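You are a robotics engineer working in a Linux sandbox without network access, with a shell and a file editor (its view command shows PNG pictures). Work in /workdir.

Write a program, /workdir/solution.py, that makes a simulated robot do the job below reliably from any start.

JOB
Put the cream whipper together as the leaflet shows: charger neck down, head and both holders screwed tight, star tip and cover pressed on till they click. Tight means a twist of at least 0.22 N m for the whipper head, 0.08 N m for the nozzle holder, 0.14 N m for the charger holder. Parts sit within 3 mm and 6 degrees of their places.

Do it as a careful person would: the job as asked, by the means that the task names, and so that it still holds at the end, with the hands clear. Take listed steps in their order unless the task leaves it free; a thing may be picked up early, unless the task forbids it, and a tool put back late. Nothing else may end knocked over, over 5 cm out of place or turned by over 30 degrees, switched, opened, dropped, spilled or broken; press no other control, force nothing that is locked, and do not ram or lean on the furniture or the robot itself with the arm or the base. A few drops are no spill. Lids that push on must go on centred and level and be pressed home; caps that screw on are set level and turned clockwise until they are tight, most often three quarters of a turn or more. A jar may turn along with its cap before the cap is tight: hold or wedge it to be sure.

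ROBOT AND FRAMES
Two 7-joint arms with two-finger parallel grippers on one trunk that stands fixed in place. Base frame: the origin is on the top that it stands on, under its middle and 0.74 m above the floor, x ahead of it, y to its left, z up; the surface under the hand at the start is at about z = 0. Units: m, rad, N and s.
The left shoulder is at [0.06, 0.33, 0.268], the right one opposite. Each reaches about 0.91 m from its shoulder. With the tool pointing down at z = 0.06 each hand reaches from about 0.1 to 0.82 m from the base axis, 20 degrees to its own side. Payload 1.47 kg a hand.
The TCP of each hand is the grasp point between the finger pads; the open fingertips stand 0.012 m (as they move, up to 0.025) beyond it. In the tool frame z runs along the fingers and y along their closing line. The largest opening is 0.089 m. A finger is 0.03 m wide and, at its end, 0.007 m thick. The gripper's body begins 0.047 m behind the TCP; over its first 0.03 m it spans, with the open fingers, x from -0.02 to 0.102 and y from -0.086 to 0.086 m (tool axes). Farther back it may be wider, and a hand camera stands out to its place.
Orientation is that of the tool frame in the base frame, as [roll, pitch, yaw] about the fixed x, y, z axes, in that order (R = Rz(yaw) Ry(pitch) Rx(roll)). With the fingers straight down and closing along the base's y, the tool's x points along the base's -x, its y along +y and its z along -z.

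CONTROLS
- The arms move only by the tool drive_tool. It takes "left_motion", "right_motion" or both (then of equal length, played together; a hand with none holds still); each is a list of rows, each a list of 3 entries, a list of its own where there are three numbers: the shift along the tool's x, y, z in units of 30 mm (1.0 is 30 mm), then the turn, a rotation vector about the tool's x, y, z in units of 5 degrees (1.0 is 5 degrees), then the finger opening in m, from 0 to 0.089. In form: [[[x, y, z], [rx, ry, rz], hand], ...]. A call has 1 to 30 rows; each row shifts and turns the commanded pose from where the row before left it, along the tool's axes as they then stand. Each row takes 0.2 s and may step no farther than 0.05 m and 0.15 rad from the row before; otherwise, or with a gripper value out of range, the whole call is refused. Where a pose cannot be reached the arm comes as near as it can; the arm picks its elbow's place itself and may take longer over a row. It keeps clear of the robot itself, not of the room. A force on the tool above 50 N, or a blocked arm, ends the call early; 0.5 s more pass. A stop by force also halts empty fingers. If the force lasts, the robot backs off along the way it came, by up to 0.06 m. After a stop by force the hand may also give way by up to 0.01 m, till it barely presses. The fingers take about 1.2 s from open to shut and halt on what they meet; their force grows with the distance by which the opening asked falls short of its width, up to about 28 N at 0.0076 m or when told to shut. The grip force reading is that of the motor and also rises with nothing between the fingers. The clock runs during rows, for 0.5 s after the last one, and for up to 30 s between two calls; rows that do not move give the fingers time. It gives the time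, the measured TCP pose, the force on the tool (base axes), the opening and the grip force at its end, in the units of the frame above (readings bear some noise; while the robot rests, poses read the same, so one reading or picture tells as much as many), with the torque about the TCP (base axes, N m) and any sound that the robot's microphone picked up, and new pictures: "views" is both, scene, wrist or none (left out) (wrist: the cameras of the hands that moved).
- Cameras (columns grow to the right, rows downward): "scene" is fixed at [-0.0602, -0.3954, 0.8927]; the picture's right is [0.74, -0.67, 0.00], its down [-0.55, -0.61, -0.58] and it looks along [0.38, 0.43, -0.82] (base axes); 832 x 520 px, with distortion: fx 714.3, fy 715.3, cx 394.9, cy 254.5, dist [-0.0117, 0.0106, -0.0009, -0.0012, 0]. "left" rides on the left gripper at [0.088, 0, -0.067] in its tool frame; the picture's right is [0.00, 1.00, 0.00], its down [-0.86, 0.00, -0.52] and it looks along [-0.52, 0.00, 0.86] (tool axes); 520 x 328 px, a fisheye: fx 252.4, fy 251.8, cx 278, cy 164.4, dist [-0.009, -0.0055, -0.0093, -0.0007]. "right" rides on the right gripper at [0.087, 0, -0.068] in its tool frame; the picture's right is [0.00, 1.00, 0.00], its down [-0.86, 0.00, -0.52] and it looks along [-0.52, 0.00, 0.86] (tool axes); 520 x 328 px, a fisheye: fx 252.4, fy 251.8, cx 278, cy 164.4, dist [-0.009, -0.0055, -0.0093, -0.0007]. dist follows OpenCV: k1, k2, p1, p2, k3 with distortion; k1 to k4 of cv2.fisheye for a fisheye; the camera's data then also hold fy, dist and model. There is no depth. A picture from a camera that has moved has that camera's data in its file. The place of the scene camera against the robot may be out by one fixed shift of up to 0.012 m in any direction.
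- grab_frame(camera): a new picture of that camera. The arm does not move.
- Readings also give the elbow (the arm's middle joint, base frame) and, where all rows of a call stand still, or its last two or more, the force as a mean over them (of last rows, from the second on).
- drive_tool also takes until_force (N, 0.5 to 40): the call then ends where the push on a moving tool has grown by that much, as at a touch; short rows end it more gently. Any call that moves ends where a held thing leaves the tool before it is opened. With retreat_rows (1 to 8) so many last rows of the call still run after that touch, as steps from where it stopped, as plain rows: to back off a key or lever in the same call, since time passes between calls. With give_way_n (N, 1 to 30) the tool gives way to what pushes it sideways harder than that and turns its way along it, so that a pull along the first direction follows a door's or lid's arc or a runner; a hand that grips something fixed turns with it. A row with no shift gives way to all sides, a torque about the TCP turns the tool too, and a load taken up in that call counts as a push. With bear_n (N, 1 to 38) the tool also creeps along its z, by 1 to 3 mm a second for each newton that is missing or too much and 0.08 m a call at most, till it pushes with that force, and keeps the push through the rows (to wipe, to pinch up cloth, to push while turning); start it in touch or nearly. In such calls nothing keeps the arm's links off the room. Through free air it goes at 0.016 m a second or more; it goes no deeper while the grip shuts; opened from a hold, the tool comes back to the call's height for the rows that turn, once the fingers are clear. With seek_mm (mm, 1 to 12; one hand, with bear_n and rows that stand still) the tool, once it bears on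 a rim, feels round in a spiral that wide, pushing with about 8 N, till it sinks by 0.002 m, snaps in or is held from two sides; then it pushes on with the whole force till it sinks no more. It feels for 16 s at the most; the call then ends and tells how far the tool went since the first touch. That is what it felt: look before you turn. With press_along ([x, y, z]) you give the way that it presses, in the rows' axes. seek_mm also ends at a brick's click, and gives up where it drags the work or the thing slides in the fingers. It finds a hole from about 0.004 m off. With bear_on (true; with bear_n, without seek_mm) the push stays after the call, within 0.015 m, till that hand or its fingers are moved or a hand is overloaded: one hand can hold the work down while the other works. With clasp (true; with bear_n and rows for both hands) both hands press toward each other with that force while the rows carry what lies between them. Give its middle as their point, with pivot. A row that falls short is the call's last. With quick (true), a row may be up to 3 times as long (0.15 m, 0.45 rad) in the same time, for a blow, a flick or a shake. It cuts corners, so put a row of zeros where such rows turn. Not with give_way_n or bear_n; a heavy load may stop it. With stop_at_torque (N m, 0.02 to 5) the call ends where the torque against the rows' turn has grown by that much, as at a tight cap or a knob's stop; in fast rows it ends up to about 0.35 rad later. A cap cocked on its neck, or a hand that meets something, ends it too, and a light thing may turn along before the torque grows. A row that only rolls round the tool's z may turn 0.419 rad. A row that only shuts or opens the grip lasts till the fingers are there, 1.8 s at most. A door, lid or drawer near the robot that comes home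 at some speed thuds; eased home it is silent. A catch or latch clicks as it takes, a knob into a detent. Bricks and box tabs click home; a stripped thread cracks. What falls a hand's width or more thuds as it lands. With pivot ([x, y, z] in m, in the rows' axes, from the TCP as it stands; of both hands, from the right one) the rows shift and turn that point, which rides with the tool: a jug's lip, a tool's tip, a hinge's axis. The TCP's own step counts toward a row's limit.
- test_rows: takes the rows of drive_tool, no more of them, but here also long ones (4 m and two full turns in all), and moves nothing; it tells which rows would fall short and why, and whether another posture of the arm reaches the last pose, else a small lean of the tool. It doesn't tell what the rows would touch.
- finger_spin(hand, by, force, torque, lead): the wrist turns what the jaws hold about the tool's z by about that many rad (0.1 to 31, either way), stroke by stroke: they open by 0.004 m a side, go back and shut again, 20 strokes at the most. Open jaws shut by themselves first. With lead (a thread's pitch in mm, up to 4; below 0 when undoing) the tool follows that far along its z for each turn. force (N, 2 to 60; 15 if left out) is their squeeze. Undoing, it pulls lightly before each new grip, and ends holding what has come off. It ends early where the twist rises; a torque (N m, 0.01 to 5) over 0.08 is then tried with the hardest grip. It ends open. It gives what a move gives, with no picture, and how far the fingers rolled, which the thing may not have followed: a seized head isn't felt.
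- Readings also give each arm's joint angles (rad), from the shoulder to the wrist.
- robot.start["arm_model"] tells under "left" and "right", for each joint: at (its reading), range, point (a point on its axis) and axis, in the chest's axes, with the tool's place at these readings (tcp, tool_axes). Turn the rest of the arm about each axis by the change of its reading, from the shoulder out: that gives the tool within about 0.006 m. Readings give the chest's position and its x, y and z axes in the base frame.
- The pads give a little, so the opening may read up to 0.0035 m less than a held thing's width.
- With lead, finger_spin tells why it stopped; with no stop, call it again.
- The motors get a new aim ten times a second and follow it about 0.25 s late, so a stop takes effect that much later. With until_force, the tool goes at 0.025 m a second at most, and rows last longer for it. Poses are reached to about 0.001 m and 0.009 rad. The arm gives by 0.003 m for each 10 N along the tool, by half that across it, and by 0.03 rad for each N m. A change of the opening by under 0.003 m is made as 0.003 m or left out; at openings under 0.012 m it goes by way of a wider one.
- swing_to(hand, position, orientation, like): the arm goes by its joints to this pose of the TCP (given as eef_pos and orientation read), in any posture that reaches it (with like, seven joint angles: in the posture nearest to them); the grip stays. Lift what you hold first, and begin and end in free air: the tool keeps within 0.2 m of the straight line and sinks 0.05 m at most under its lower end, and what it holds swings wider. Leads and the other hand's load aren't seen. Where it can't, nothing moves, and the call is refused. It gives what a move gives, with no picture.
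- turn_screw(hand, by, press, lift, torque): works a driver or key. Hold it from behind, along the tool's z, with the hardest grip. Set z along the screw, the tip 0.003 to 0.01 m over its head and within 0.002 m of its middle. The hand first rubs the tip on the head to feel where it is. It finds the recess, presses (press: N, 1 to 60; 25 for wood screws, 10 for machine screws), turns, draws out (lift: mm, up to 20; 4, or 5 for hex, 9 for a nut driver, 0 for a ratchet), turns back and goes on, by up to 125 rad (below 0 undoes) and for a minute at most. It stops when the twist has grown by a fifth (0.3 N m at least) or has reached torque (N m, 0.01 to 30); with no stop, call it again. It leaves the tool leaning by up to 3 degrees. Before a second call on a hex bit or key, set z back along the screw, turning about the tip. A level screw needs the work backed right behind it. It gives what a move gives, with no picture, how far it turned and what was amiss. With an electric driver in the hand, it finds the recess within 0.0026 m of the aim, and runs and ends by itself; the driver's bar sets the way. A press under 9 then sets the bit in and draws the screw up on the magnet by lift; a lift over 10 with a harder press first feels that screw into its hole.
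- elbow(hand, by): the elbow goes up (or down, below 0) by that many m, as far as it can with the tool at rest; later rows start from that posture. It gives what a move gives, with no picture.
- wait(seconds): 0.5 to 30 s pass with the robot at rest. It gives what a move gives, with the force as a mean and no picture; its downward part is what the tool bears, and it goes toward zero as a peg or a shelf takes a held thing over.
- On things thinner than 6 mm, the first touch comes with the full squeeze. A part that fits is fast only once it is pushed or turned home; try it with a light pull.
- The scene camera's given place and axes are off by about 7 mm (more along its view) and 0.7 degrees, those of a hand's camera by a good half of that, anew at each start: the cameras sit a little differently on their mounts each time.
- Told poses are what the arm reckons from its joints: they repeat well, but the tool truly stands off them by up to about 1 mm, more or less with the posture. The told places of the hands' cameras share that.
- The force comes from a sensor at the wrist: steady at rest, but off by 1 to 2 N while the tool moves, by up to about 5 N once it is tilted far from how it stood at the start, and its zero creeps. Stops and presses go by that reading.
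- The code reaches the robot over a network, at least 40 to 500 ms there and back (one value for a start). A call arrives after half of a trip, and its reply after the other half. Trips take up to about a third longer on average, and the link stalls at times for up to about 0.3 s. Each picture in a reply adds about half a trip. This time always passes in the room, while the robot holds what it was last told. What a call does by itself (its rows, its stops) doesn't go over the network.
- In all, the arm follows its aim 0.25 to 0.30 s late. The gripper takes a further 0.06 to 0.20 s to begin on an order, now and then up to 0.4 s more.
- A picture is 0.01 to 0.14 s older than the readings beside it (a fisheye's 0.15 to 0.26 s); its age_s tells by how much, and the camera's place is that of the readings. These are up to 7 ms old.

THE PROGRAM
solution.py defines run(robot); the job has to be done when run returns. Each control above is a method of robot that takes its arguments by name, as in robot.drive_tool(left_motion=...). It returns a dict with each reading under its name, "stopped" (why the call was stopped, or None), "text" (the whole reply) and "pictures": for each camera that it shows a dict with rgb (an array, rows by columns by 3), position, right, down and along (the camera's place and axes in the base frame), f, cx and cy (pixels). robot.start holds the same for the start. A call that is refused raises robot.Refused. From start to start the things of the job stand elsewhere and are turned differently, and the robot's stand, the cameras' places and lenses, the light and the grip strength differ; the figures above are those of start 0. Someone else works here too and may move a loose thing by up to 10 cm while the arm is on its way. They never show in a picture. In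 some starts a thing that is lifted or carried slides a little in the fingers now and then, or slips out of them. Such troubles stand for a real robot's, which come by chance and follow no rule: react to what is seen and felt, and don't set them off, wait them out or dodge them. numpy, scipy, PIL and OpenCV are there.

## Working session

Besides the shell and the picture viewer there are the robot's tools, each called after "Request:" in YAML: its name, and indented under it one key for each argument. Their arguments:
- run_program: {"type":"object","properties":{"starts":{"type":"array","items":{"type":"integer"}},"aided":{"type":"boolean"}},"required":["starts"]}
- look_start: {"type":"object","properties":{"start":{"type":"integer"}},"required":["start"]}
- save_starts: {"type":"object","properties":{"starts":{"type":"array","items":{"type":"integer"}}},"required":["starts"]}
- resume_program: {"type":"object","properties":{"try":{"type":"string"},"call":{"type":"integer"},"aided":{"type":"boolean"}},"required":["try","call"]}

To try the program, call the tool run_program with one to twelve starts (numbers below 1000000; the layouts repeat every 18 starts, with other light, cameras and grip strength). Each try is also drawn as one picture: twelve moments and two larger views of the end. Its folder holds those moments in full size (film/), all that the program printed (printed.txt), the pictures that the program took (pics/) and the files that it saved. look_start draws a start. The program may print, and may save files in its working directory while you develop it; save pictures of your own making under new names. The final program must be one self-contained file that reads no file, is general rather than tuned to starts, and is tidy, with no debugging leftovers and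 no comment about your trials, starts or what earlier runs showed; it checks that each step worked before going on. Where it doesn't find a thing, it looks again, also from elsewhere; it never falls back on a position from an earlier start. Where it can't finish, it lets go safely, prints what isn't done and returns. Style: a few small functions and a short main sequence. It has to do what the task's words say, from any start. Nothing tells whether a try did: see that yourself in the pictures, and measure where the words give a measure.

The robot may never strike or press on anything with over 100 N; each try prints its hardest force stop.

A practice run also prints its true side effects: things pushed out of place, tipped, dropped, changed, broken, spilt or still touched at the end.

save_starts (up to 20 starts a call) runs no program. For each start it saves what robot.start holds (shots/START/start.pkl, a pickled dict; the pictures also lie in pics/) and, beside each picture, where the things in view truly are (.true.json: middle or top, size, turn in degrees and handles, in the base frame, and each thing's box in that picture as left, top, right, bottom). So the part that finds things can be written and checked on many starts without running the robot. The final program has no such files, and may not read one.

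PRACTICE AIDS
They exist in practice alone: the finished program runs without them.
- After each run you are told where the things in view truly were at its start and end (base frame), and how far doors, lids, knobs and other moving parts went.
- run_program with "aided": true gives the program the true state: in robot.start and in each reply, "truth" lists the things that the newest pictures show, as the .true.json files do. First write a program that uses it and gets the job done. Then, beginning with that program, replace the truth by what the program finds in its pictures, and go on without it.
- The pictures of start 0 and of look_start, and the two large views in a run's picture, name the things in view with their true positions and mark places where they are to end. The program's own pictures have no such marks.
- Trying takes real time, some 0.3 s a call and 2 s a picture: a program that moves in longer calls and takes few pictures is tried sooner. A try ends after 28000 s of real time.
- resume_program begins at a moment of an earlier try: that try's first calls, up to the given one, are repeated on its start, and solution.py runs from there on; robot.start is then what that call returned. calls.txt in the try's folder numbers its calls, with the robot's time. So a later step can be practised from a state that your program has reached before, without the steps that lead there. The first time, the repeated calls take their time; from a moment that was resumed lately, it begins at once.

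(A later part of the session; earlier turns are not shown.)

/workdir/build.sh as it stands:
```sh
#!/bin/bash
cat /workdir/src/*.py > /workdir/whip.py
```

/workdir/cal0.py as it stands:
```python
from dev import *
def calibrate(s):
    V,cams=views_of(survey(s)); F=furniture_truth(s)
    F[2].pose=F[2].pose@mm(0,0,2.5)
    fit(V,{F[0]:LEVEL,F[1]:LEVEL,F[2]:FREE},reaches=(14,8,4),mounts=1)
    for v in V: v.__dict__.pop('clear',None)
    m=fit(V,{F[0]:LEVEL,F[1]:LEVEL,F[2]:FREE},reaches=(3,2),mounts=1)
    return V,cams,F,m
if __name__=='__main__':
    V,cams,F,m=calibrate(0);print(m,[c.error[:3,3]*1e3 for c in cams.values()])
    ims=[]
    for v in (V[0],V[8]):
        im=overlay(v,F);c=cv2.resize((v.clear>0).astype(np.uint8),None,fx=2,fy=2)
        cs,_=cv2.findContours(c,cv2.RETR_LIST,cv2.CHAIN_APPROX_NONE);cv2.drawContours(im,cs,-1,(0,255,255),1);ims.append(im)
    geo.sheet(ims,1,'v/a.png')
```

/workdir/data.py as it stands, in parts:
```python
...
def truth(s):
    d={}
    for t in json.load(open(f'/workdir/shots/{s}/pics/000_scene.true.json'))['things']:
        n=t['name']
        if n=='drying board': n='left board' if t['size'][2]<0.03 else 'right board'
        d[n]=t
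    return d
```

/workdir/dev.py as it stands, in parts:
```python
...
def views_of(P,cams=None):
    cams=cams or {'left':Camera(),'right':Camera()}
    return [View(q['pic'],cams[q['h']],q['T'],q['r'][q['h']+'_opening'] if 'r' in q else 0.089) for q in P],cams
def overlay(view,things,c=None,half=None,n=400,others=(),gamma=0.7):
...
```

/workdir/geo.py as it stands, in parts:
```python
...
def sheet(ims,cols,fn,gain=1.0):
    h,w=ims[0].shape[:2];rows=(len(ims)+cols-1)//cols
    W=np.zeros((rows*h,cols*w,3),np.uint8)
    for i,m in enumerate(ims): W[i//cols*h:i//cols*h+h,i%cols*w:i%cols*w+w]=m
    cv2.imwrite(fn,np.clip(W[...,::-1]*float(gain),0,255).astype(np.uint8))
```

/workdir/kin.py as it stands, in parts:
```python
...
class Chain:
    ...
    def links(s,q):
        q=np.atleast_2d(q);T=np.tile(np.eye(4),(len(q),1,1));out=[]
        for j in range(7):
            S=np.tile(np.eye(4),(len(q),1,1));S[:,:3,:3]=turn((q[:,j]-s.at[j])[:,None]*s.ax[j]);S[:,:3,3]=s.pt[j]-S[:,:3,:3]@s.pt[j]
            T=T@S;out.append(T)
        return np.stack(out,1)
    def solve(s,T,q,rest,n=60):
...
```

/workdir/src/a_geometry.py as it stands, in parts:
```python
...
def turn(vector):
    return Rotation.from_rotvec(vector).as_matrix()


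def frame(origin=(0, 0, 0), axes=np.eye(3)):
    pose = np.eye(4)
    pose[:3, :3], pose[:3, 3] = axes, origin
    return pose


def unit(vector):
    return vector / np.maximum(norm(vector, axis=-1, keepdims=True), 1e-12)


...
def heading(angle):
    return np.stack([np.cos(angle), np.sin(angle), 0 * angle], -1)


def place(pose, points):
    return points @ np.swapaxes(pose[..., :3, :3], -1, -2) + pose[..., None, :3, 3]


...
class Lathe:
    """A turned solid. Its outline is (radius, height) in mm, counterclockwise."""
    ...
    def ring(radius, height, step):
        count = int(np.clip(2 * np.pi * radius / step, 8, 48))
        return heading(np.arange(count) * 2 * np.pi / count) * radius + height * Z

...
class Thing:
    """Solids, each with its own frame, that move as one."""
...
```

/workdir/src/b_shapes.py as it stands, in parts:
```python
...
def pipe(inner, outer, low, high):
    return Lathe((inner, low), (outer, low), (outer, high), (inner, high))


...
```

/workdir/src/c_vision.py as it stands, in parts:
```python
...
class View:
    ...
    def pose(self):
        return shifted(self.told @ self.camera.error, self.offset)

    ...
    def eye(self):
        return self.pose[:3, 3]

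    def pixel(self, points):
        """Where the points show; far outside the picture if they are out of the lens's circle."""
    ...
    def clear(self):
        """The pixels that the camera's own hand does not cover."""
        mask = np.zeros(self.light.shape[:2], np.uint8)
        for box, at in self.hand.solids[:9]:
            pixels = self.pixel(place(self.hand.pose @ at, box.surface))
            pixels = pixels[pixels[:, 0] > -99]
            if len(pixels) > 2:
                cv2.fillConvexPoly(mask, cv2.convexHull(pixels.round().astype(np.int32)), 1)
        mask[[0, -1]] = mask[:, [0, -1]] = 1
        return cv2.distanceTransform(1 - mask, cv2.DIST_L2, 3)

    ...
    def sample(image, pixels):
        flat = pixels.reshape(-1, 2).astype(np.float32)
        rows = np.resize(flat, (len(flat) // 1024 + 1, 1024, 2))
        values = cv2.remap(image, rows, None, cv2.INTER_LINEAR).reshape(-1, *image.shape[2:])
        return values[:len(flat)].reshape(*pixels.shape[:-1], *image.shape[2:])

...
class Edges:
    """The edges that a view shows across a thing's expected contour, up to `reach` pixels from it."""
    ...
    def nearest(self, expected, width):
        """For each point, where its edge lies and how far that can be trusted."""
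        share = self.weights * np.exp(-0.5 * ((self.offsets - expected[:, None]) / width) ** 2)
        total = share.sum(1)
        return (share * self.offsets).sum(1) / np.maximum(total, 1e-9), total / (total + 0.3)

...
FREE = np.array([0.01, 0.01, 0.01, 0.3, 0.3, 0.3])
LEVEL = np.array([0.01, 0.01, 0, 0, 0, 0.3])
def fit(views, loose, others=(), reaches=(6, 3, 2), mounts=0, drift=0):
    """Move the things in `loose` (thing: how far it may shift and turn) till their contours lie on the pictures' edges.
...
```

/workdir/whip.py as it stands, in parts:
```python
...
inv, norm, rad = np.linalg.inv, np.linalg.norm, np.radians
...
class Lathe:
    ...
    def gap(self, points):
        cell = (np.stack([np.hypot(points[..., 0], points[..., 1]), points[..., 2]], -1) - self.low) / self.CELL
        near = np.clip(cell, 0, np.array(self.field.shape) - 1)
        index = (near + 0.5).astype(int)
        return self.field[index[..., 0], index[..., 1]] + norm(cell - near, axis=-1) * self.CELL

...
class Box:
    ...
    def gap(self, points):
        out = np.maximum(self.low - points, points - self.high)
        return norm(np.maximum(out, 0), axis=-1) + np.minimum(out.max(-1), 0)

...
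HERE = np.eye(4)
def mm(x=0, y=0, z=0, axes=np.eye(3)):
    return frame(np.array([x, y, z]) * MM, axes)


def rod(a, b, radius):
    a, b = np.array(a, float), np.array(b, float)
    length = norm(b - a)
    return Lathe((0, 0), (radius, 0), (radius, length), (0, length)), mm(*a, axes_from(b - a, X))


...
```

View /workdir/v/a.png

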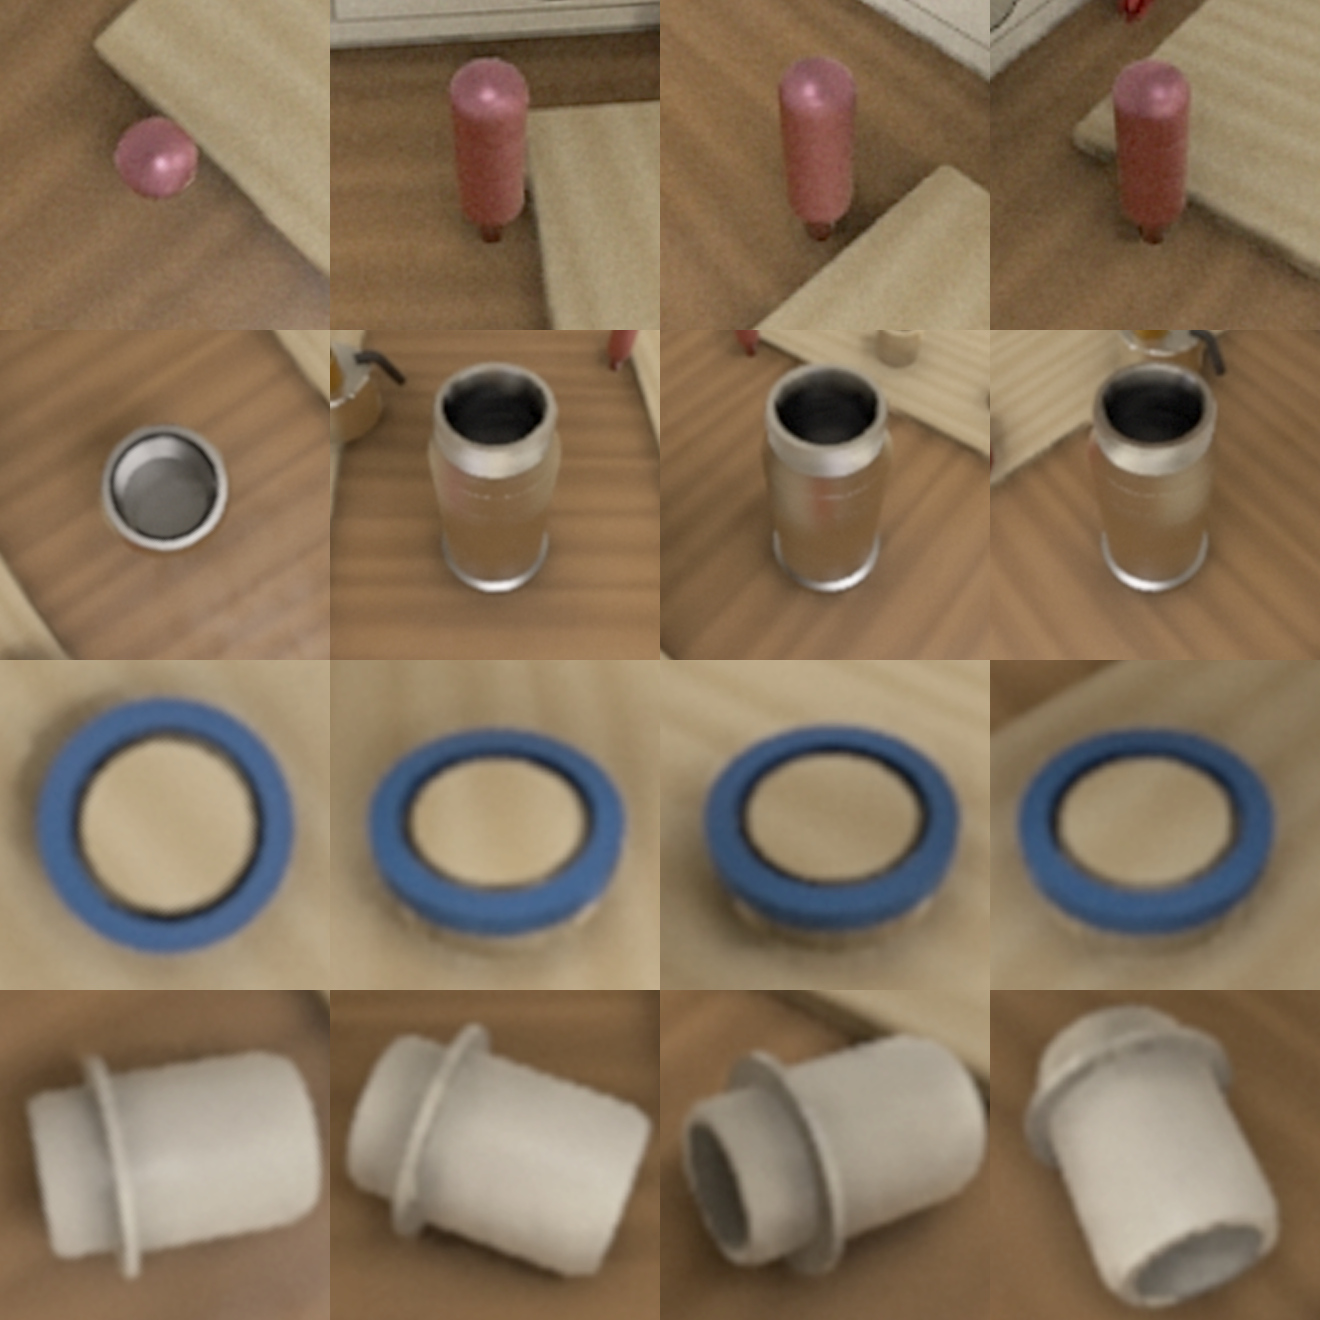

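```bash
cd /workdir; python - <<'E'
import re
s=open('src/c_vision.py').read()
s=s.replace("for box, at in self.hand.solids[:9]:","for box, at in self.hand.solids[:8]:")
s=s.replace("mask[[0, -1]] = mask[:, [0, -1]] = 1","mask[0] = mask[-16:] = mask[:, [0, -1]] = 1")
open('src/c_vision.py','w').write(s)
E
./build.sh
cat > prof.py <<'E'
from cal0 import *
def L(*o): return [(Lathe(*o),HERE)]
MODELS={
'whipper bottle':(dict(rf=29,hf=6,rb=26,hs=95,rn=22,hn=103,ri=18.5),lambda rf,hf,rb,hs,rn,hn,ri:L((0,0),(rf,0),(rf,hf),(rb,hf),(rb,hs),(rn,hn),(rn,118),(ri,118),(ri,4),(0,4))),
'grip sleeve':(dict(ri=26.5,ro=29.5,h=45),lambda ri,ro,h:[(pipe(ri,ro,0,h),HERE)]),
'measuring tube':(dict(ri=13,rc=15,hc=3,rb=17,h1=35,rf=21,h2=37,rt=15,h=49),lambda ri,rc,hc,rb,h1,rf,h2,rt,h:L((ri,0),(rc,0),(rb,hc),(rb,h1),(rf,h1),(rf,h2),(rt,h2),(rt,h),(ri,h))),
'gasket':(dict(ri=16,ro=21.5,h=5),lambda ri,ro,h:[(pipe(ri,ro,0,h),HERE)]),
'valve piston':(dict(r0=4.5,h1=27,r1=5),lambda r0,h1,r1:L((0,0),(r0,0),(r0,h1),(r1,h1+1),(r1,38),(0,38))),
'cream charger':(dict(rn=3.5,hn=8,hs=16,r=9,ht=57,r2=7.5,h2=62,r3=4),lambda rn,hn,hs,r,ht,r2,h2,r3:L((0,0),(rn,0),(rn,hn),(r,hs),(r,ht),(r2,h2),(r3,64.6),(0,65))),
'nozzle holder':(dict(ri=8.5,r=11.5,h=29,rs=5.5),lambda ri,r,h,rs:L((ri,0),(r,0),(r,h),(rs,h),(rs,38),(0,38),(0,26),(ri,26))),
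'charger holder':(dict(ri=12.5,r=15,h=66,rt=12),lambda ri,r,h,rt:L((ri,0),(r,0),(r,h),(rt,70),(0,70),(0,66),(ri,64))),
'star tip':(dict(ri=6,r=10,h1=12,r1=8,h2=24,r2=7.5,r3=4),lambda ri,r,h1,r1,h2,r2,r3:L((ri,0),(r,0),(r,h1),(r1,h1),(r2,h2),(r3,36),(r3-1,36),(ri,12))),
'tip cover':(dict(ri=8.3,r=10),lambda ri,r:L((ri,0),(r,0),(r,29),(0,29),(0,27),(ri,27))),
'whipper head':(dict(r=29,h=26,xn=-17,rn=8,rni=5.5,hn=57,hn0=45,rp=9,xc=14,rc=12.5,rci=10,hc=50,ly0=17,lz0=27,ly1=30,lz1=50,ly2=47,lz2=40),
  lambda r,h,xn,rn,rni,hn,hn0,rp,xc,rc,rci,hc,ly0,lz0,ly1,lz1,ly2,lz2:[(Lathe((23,0),(r,0),(r,h),(0,h),(0,h-3),(23,h-3)),HERE),
   (Lathe((rni,h),(rp,h),(rp,hn0),(rn,hn0),(rn,hn),(rni,hn)),mm(xn)),(pipe(rci,rc,h,hc),mm(xc)),rod((0,ly0,lz0),(0,ly1,lz1),3),rod((0,ly1,lz1),(0,ly2,lz2),3)]),
}
import json,os
if os.path.exists('prof.json'):
    for k,v in json.load(open('prof.json')).items(): MODELS[k][0].update({a:b for a,b in v.items() if a in MODELS[k][0]})
def model(n,**ch): p,f=MODELS[n];return Thing(n,f(**{**p,**ch}))
def initial(n,t,V,others=()):
    m=model(n);H=t['size'][2];c=np.array(t['centre']);tl=rad(t['tilt']);best=None
    if n=='whipper head': yaws=[0] if t['tilt']<2 else np.arange(8)*np.pi/4
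    else: yaws=[0] if t['tilt']<2 else np.arange(12)*np.pi/6
    for a in yaws:
        R=turn(heading(np.array(a))*tl)
        if n=='whipper head': R=R@turn(Z*rad(t['yaw']));mid=np.array([0,0.0105,H/2])
        else: mid=Z*H/2
        th=m.at(frame(c-R@mid,R));s=fit(V,{th:FREE*[.2,.2,.2,1,1,1] if t['tilt']>1 else LEVEL*[.2,.2,0,0,0,.2]},others,reaches=(6,3,2))[0]
        if best is None or s>best[0]: best=s,th
    return best
def sens(n,th,pts,keys):
    base=th.solids;out=np.zeros((len(pts),len(keys),3))
    g=np.array([np.abs(s.gap(place(inv(th.pose@at),pts))) for s,at in base]).argmin(0)
    alts=[model(n,**{k:MODELS[n][0][k]+0.1}).solids for k in keys]
    for i,(s,at) in enumerate(base):
        I=g==i
        if not I.any(): continue
        l=place(inv(th.pose@at),pts[I]);rz=np.c_[np.hypot(l[:,0],l[:,1]),l[:,2]];u=unit(l*[1,1,0])
        a=s.outline;b=np.roll(a,-1,0);tt=np.clip(((rz[:,None]-a)*(b-a)).sum(-1)/((b-a)**2).sum(-1),0,1)
        j=norm(rz[:,None]-a-tt[...,None]*(b-a),axis=-1).argmin(1);tt=tt[np.arange(len(j)),j][:,None]
        def P(s,at): a=s.outline;b=np.roll(a,-1,0);q=a[j]*(1-tt)+b[j]*tt;return place(th.pose@at,u*q[:,:1]+Z*q[:,1:])
        for k,al in enumerate(alts): out[I,k]=(P(*al[i])-P(s,at))/0.1
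    return out
def refine(n,inst,keys=None,its=(4,3,2,2),drift=0):
    keys=keys or list(MODELS[n][0])
    for reach in its:
        A=np.eye(len(keys))*0.3;b=np.zeros(len(keys));ms=[]
        for I in inst:
            V,th,slack,others=I;th=I[1]=model(n).at(th.pose);ms+=fit(V,{th:slack},others,reaches=(reach,),drift=drift)
            E=[Edges(v,th,others,reach) for v in V];E=[e for e in E if len(e.points)]
            if not E: continue
            pts=np.vstack([e.points for e in E]);rate=np.vstack([e.rate for e in E])
            seen,tr=map(np.concatenate,zip(*[e.nearest(np.zeros(len(e.points)),reach*0.45) for e in E]))
            J=np.c_[np.einsum('nkp,np->nk',sens(n,th,pts,keys),rate),np.c_[rate,np.cross(pts-th.centre,rate)]*slack]
            w=tr*(norm(rate,axis=1)/1000)**2/3;H=(J.T*w)@J;g=(J.T*w)@seen;k=len(keys);Hp=inv(H[k:,k:]+np.eye(6))
            A+=H[:k,:k]-H[:k,k:]@Hp@H[k:,:k];b+=g[:k]-H[:k,k:]@Hp@g[k:]
        d=np.linalg.solve(A,b)
        for k,x in zip(keys,d): MODELS[n][0][k]=round(MODELS[n][0][k]+float(x),2)
    print(n,np.round(ms,2),{k:'%.2f±%.2f'%(MODELS[n][0][k],s) for k,s in zip(keys,np.sqrt(np.diag(inv(A))))})
    json.dump({k:v[0] for k,v in MODELS.items()},open('prof.json','w'))
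if __name__=='__main__':
    V,cams,F,m=calibrate(0);P=pickle.load(open('runs/004_start0/close.pkl','rb'));W,_=views_of(P,cams);t=truth(0);ims=[]
    for n in MODELS:
        c=np.array(t[n]['centre']);U=sorted([v for v in V+W if v.sample(v.clear,v.pixel(c[None]))[0]>15],key=lambda v:norm(v.eye-c))[:6]
        s,th=initial(n,t[n],U);print(n,s,(th.centre-c)*1e3,th.axis)
        ims+=[overlay(v,[th],c,max(t[n]['size'])*0.7,260) for v in U[:5]]
    geo.sheet(ims[:30],5,'v/a.png');geo.sheet(ims[30:],5,'v/b.png')
E
time python prof.py
```

```text
whipper bottle 0.4084026875518854 [-0.36 -0.1   0.  ] [0. 0. 1.]
grip sleeve 0.45425709603312453 [-1.64  1.89  0.  ] [0. 0. 1.]
measuring tube 0.571324826149989 [-1.3  -0.51  2.12] [0.37 0.92 0.13]
gasket 0.3834053622026608 [-0.18  0.06  0.  ] [0. 0. 1.]
valve piston 0.4271909070789118 [-0.41  1.64  0.  ] [0. 0. 1.]
cream charger 0.4956251380781039 [ 0.44  1.27 -0.1 ] [0. 0. 1.]
nozzle holder 0.4879427042146003 [-0.44  2.59  1.2 ] [ 0.37  0.93 -0.  ]
charger holder 0.5587268319658784 [0.1  1.14 1.56] [ 0.94 -0.33 -0.02]
star tip 0.4112795075450543 [0.38 1.3  0.78] [-0.42  0.9  -0.14]
tip cover 0.43086431887564075 [-0.64  1.63  1.97] [-0.84  0.55 -0.01]
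whipper head 0.21067602823515044 [-1.02  0.28  0.  ] [0. 0. 1.]
real	0m7.508s
user	0m7.132s
sys	0m0.786s
```

View /workdir/v/b.png

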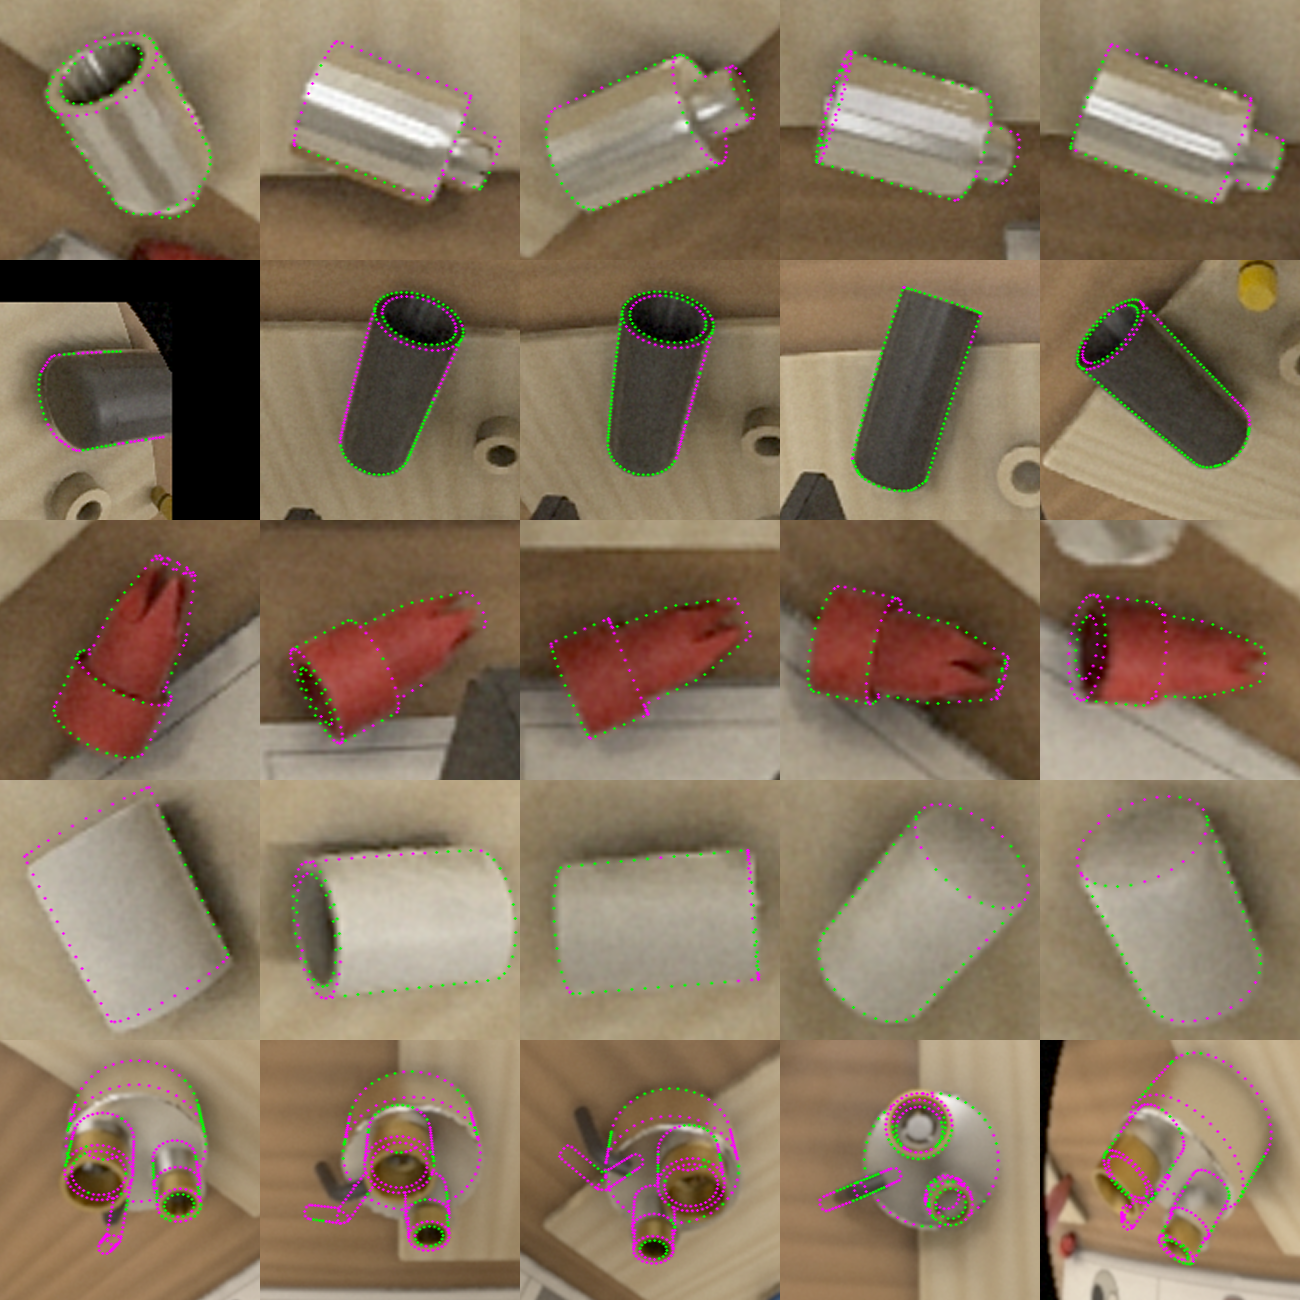

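```bash
cd /workdir; python - <<'E'
import pickle,numpy as np
np.set_printoptions(precision=4,suppress=True,linewidth=200)
from kin import *
s=pickle.load(open('shots/0/start.pkl','rb'))
for h in('left','right'):
    m=s['arm_model'][h]
    print(h,{k:np.array(v) for k,v in m.items()})
    c=Chain(s,h);L=c.links(np.zeros(7))[0]
    print('zero pts',np.array([L[j][:3,:3]@c.pt[j]+L[j][:3,3] for j in range(7)]),np.array([L[j][:3,:3]@c.ax[j] for j in range(7)]),L[6]@c.tool)
E
ls runs/008_start0 runs/008_start0/film
```

```text
left {'at': array([ 0.6487, -0.2541,  0.0009,  2.0413, -0.0002,  1.3561, -2.4928]), 'range': array([[-3.0543,  3.0543],
       [-2.0246,  2.0595],
       [-3.0543,  3.0543],
       [-0.0524,  3.1591],
       [-3.0543,  3.0543],
       [-1.6581,  3.1067],
       [-3.0543,  3.0543]]), 'point': array([[0.06  , 0.33  , 0.    ],
       [0.06  , 0.33  , 0.    ],
       [0.0013, 0.3745, 0.2836],
       [0.0418, 0.3438, 0.2968],
       [0.3214, 0.1313, 0.299 ],
       [0.3214, 0.1313, 0.299 ],
       [0.3818, 0.0855, 0.2018]]), 'axis': array([[ 0.    ,  0.    , -1.    ],
       [ 0.6042,  0.7968,  0.    ],
       [ 0.2003, -0.1519, -0.9679],
       [ 0.6049,  0.7963,  0.0002],
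       [-0.7777,  0.5908,  0.2148],
       [ 0.605 ,  0.7962,  0.0005],
       [ 0.0011, -0.0014,  1.    ]]), 'slides': array([False, False, False, False, False, False, False]), 'tcp': array([0.3816, 0.0857, 0.052 ]), 'tool_axes': array([[-1.    ,  0.001 ,  0.0011],
       [ 0.001 ,  1.    ,  0.0014],
       [-0.0011,  0.0014, -1.    ]])}
zero pts [[ 0.06    0.3299  0.2681]
 [ 0.06    0.3299  0.2681]
 [ 0.06    0.3299  0.5611]
 [ 0.1125  0.3299  0.5611]
 [ 0.0349  0.3299  0.9036]
 [ 0.0349  0.3299  0.9036]
 [-0.041   0.3299  1.0007]] [[ 0.      0.     -1.    ]
 [ 0.      1.      0.    ]
 [-0.     -0.     -1.    ]
 [ 0.0001  1.     -0.    ]
 [-0.0001  0.     -1.    ]
 [-0.0001  1.      0.    ]
 [ 0.      0.0001 -1.    ]] [[-1.      0.0001 -0.     -0.0411]
 [-0.0001 -1.     -0.0001  0.3299]
 [-0.     -0.0001  1.      1.1505]
 [ 0.      0.      0.      1.    ]]
right {'at': array([ 1.2697, -0.8147, -0.6828,  2.1455, -0.4772,  1.6731, -2.4333]), 'range': array([[-3.0543,  3.0543],
       [-2.0246,  2.0595],
       [-3.0543,  3.0543],
       [-0.0524,  3.1591],
       [-3.0543,  3.0543],
       [-1.6581,  3.1067],
       [-3.0543,  3.0543]]), 'point': array([[ 0.06  , -0.33  ,  0.    ],
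       [ 0.06  , -0.33  ,  0.    ],
       [-0.0032, -0.5336,  0.201 ],
       [ 0.0367, -0.5167,  0.2307],
       [ 0.3135, -0.3266,  0.3336],
       [ 0.3135, -0.3266,  0.3336],
       [ 0.3709, -0.2771,  0.2365]]), 'axis': array([[ 0.    ,  0.    ,  1.    ],
       [-0.955 ,  0.2965,  0.    ],
       [-0.2157, -0.6949,  0.686 ],
       [-0.6127,  0.6434,  0.459 ],
       [ 0.7554,  0.6474,  0.1008],
       [-0.6509,  0.7592,  0.0024],
       [-0.0025,  0.0009, -1.    ]]), 'slides': array([False, False, False, False, False, False, False]), 'tcp': array([ 0.3705, -0.2769,  0.0867]), 'tool_axes': array([[-1.    , -0.0005,  0.0025],
       [-0.0005,  1.    ,  0.0009],
       [-0.0025,  0.0009, -1.    ]])}
zero pts [[ 0.06   -0.3301  0.2681]
 [ 0.06   -0.3301  0.2681]
 [ 0.06   -0.3301  0.5611]
 [ 0.1125 -0.33    0.5611]
 [ 0.035  -0.3301  0.9037]
 [ 0.035  -0.3301  0.9037]
 [-0.0409 -0.3301  1.0007]] [[ 0.      0.      1.    ]
 [-0.      1.     -0.    ]
 [-0.0001 -0.      1.    ]
 [-0.0001  1.     -0.    ]
 [-0.     -0.      1.    ]
 [-0.0002  1.      0.0001]
 [ 0.     -0.0002  1.    ]] [[-1.      0.0002  0.     -0.0409]
 [-0.0002 -1.     -0.0002 -0.3302]
 [ 0.     -0.0002  1.      1.1505]
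 [ 0.      0.      0.      1.    ]]
runs/008_start0:
calls.txt
data.pkl
film
film.png
log.txt
pics
printed.txt
solution.py

runs/008_start0/film:
00_0s.png
01_6s.png
02_11s.png
03_11s.png
04_17s.png
05_22s.png
06_28s.png
07_34s.png
08_41s.png
09_41s.png
10_47s.png
11_49s.png
```

View /workdir/start0/pics/000_scene.png

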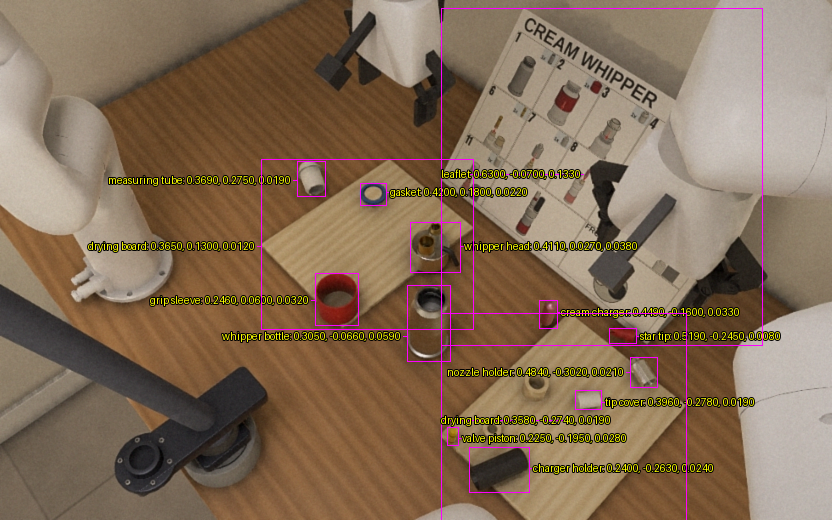

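```bash
cd /workdir; cat > t3.py <<'E'
from cal0 import *
ims=[]
for s in (0,3,7,12):
    V,cams,F,m=calibrate(s)
    c=np.array([0,0,0.05])
    U=sorted(V,key=lambda v:-v.sample(v.clear,v.pixel(c[None]))[0])[:3]
    for v in U:
        im=overlay(v,[],c,0.16,330)
        pc=v.pixel(c);k=330/2/(0.16*252/norm(v.eye-c))
        for z in(0,0.1):
            for p in v.pixel(Lathe.ring(0.05,z,0.005)): cv2.circle(im,tuple(np.round((p-pc)*k+165).astype(int)),1,(0,255,0) if z==0 else (255,0,255),-1)
        ims.append(im)
geo.sheet(ims,4,'v/a.png')
E
python t3.py
```

```text
(no output)
```

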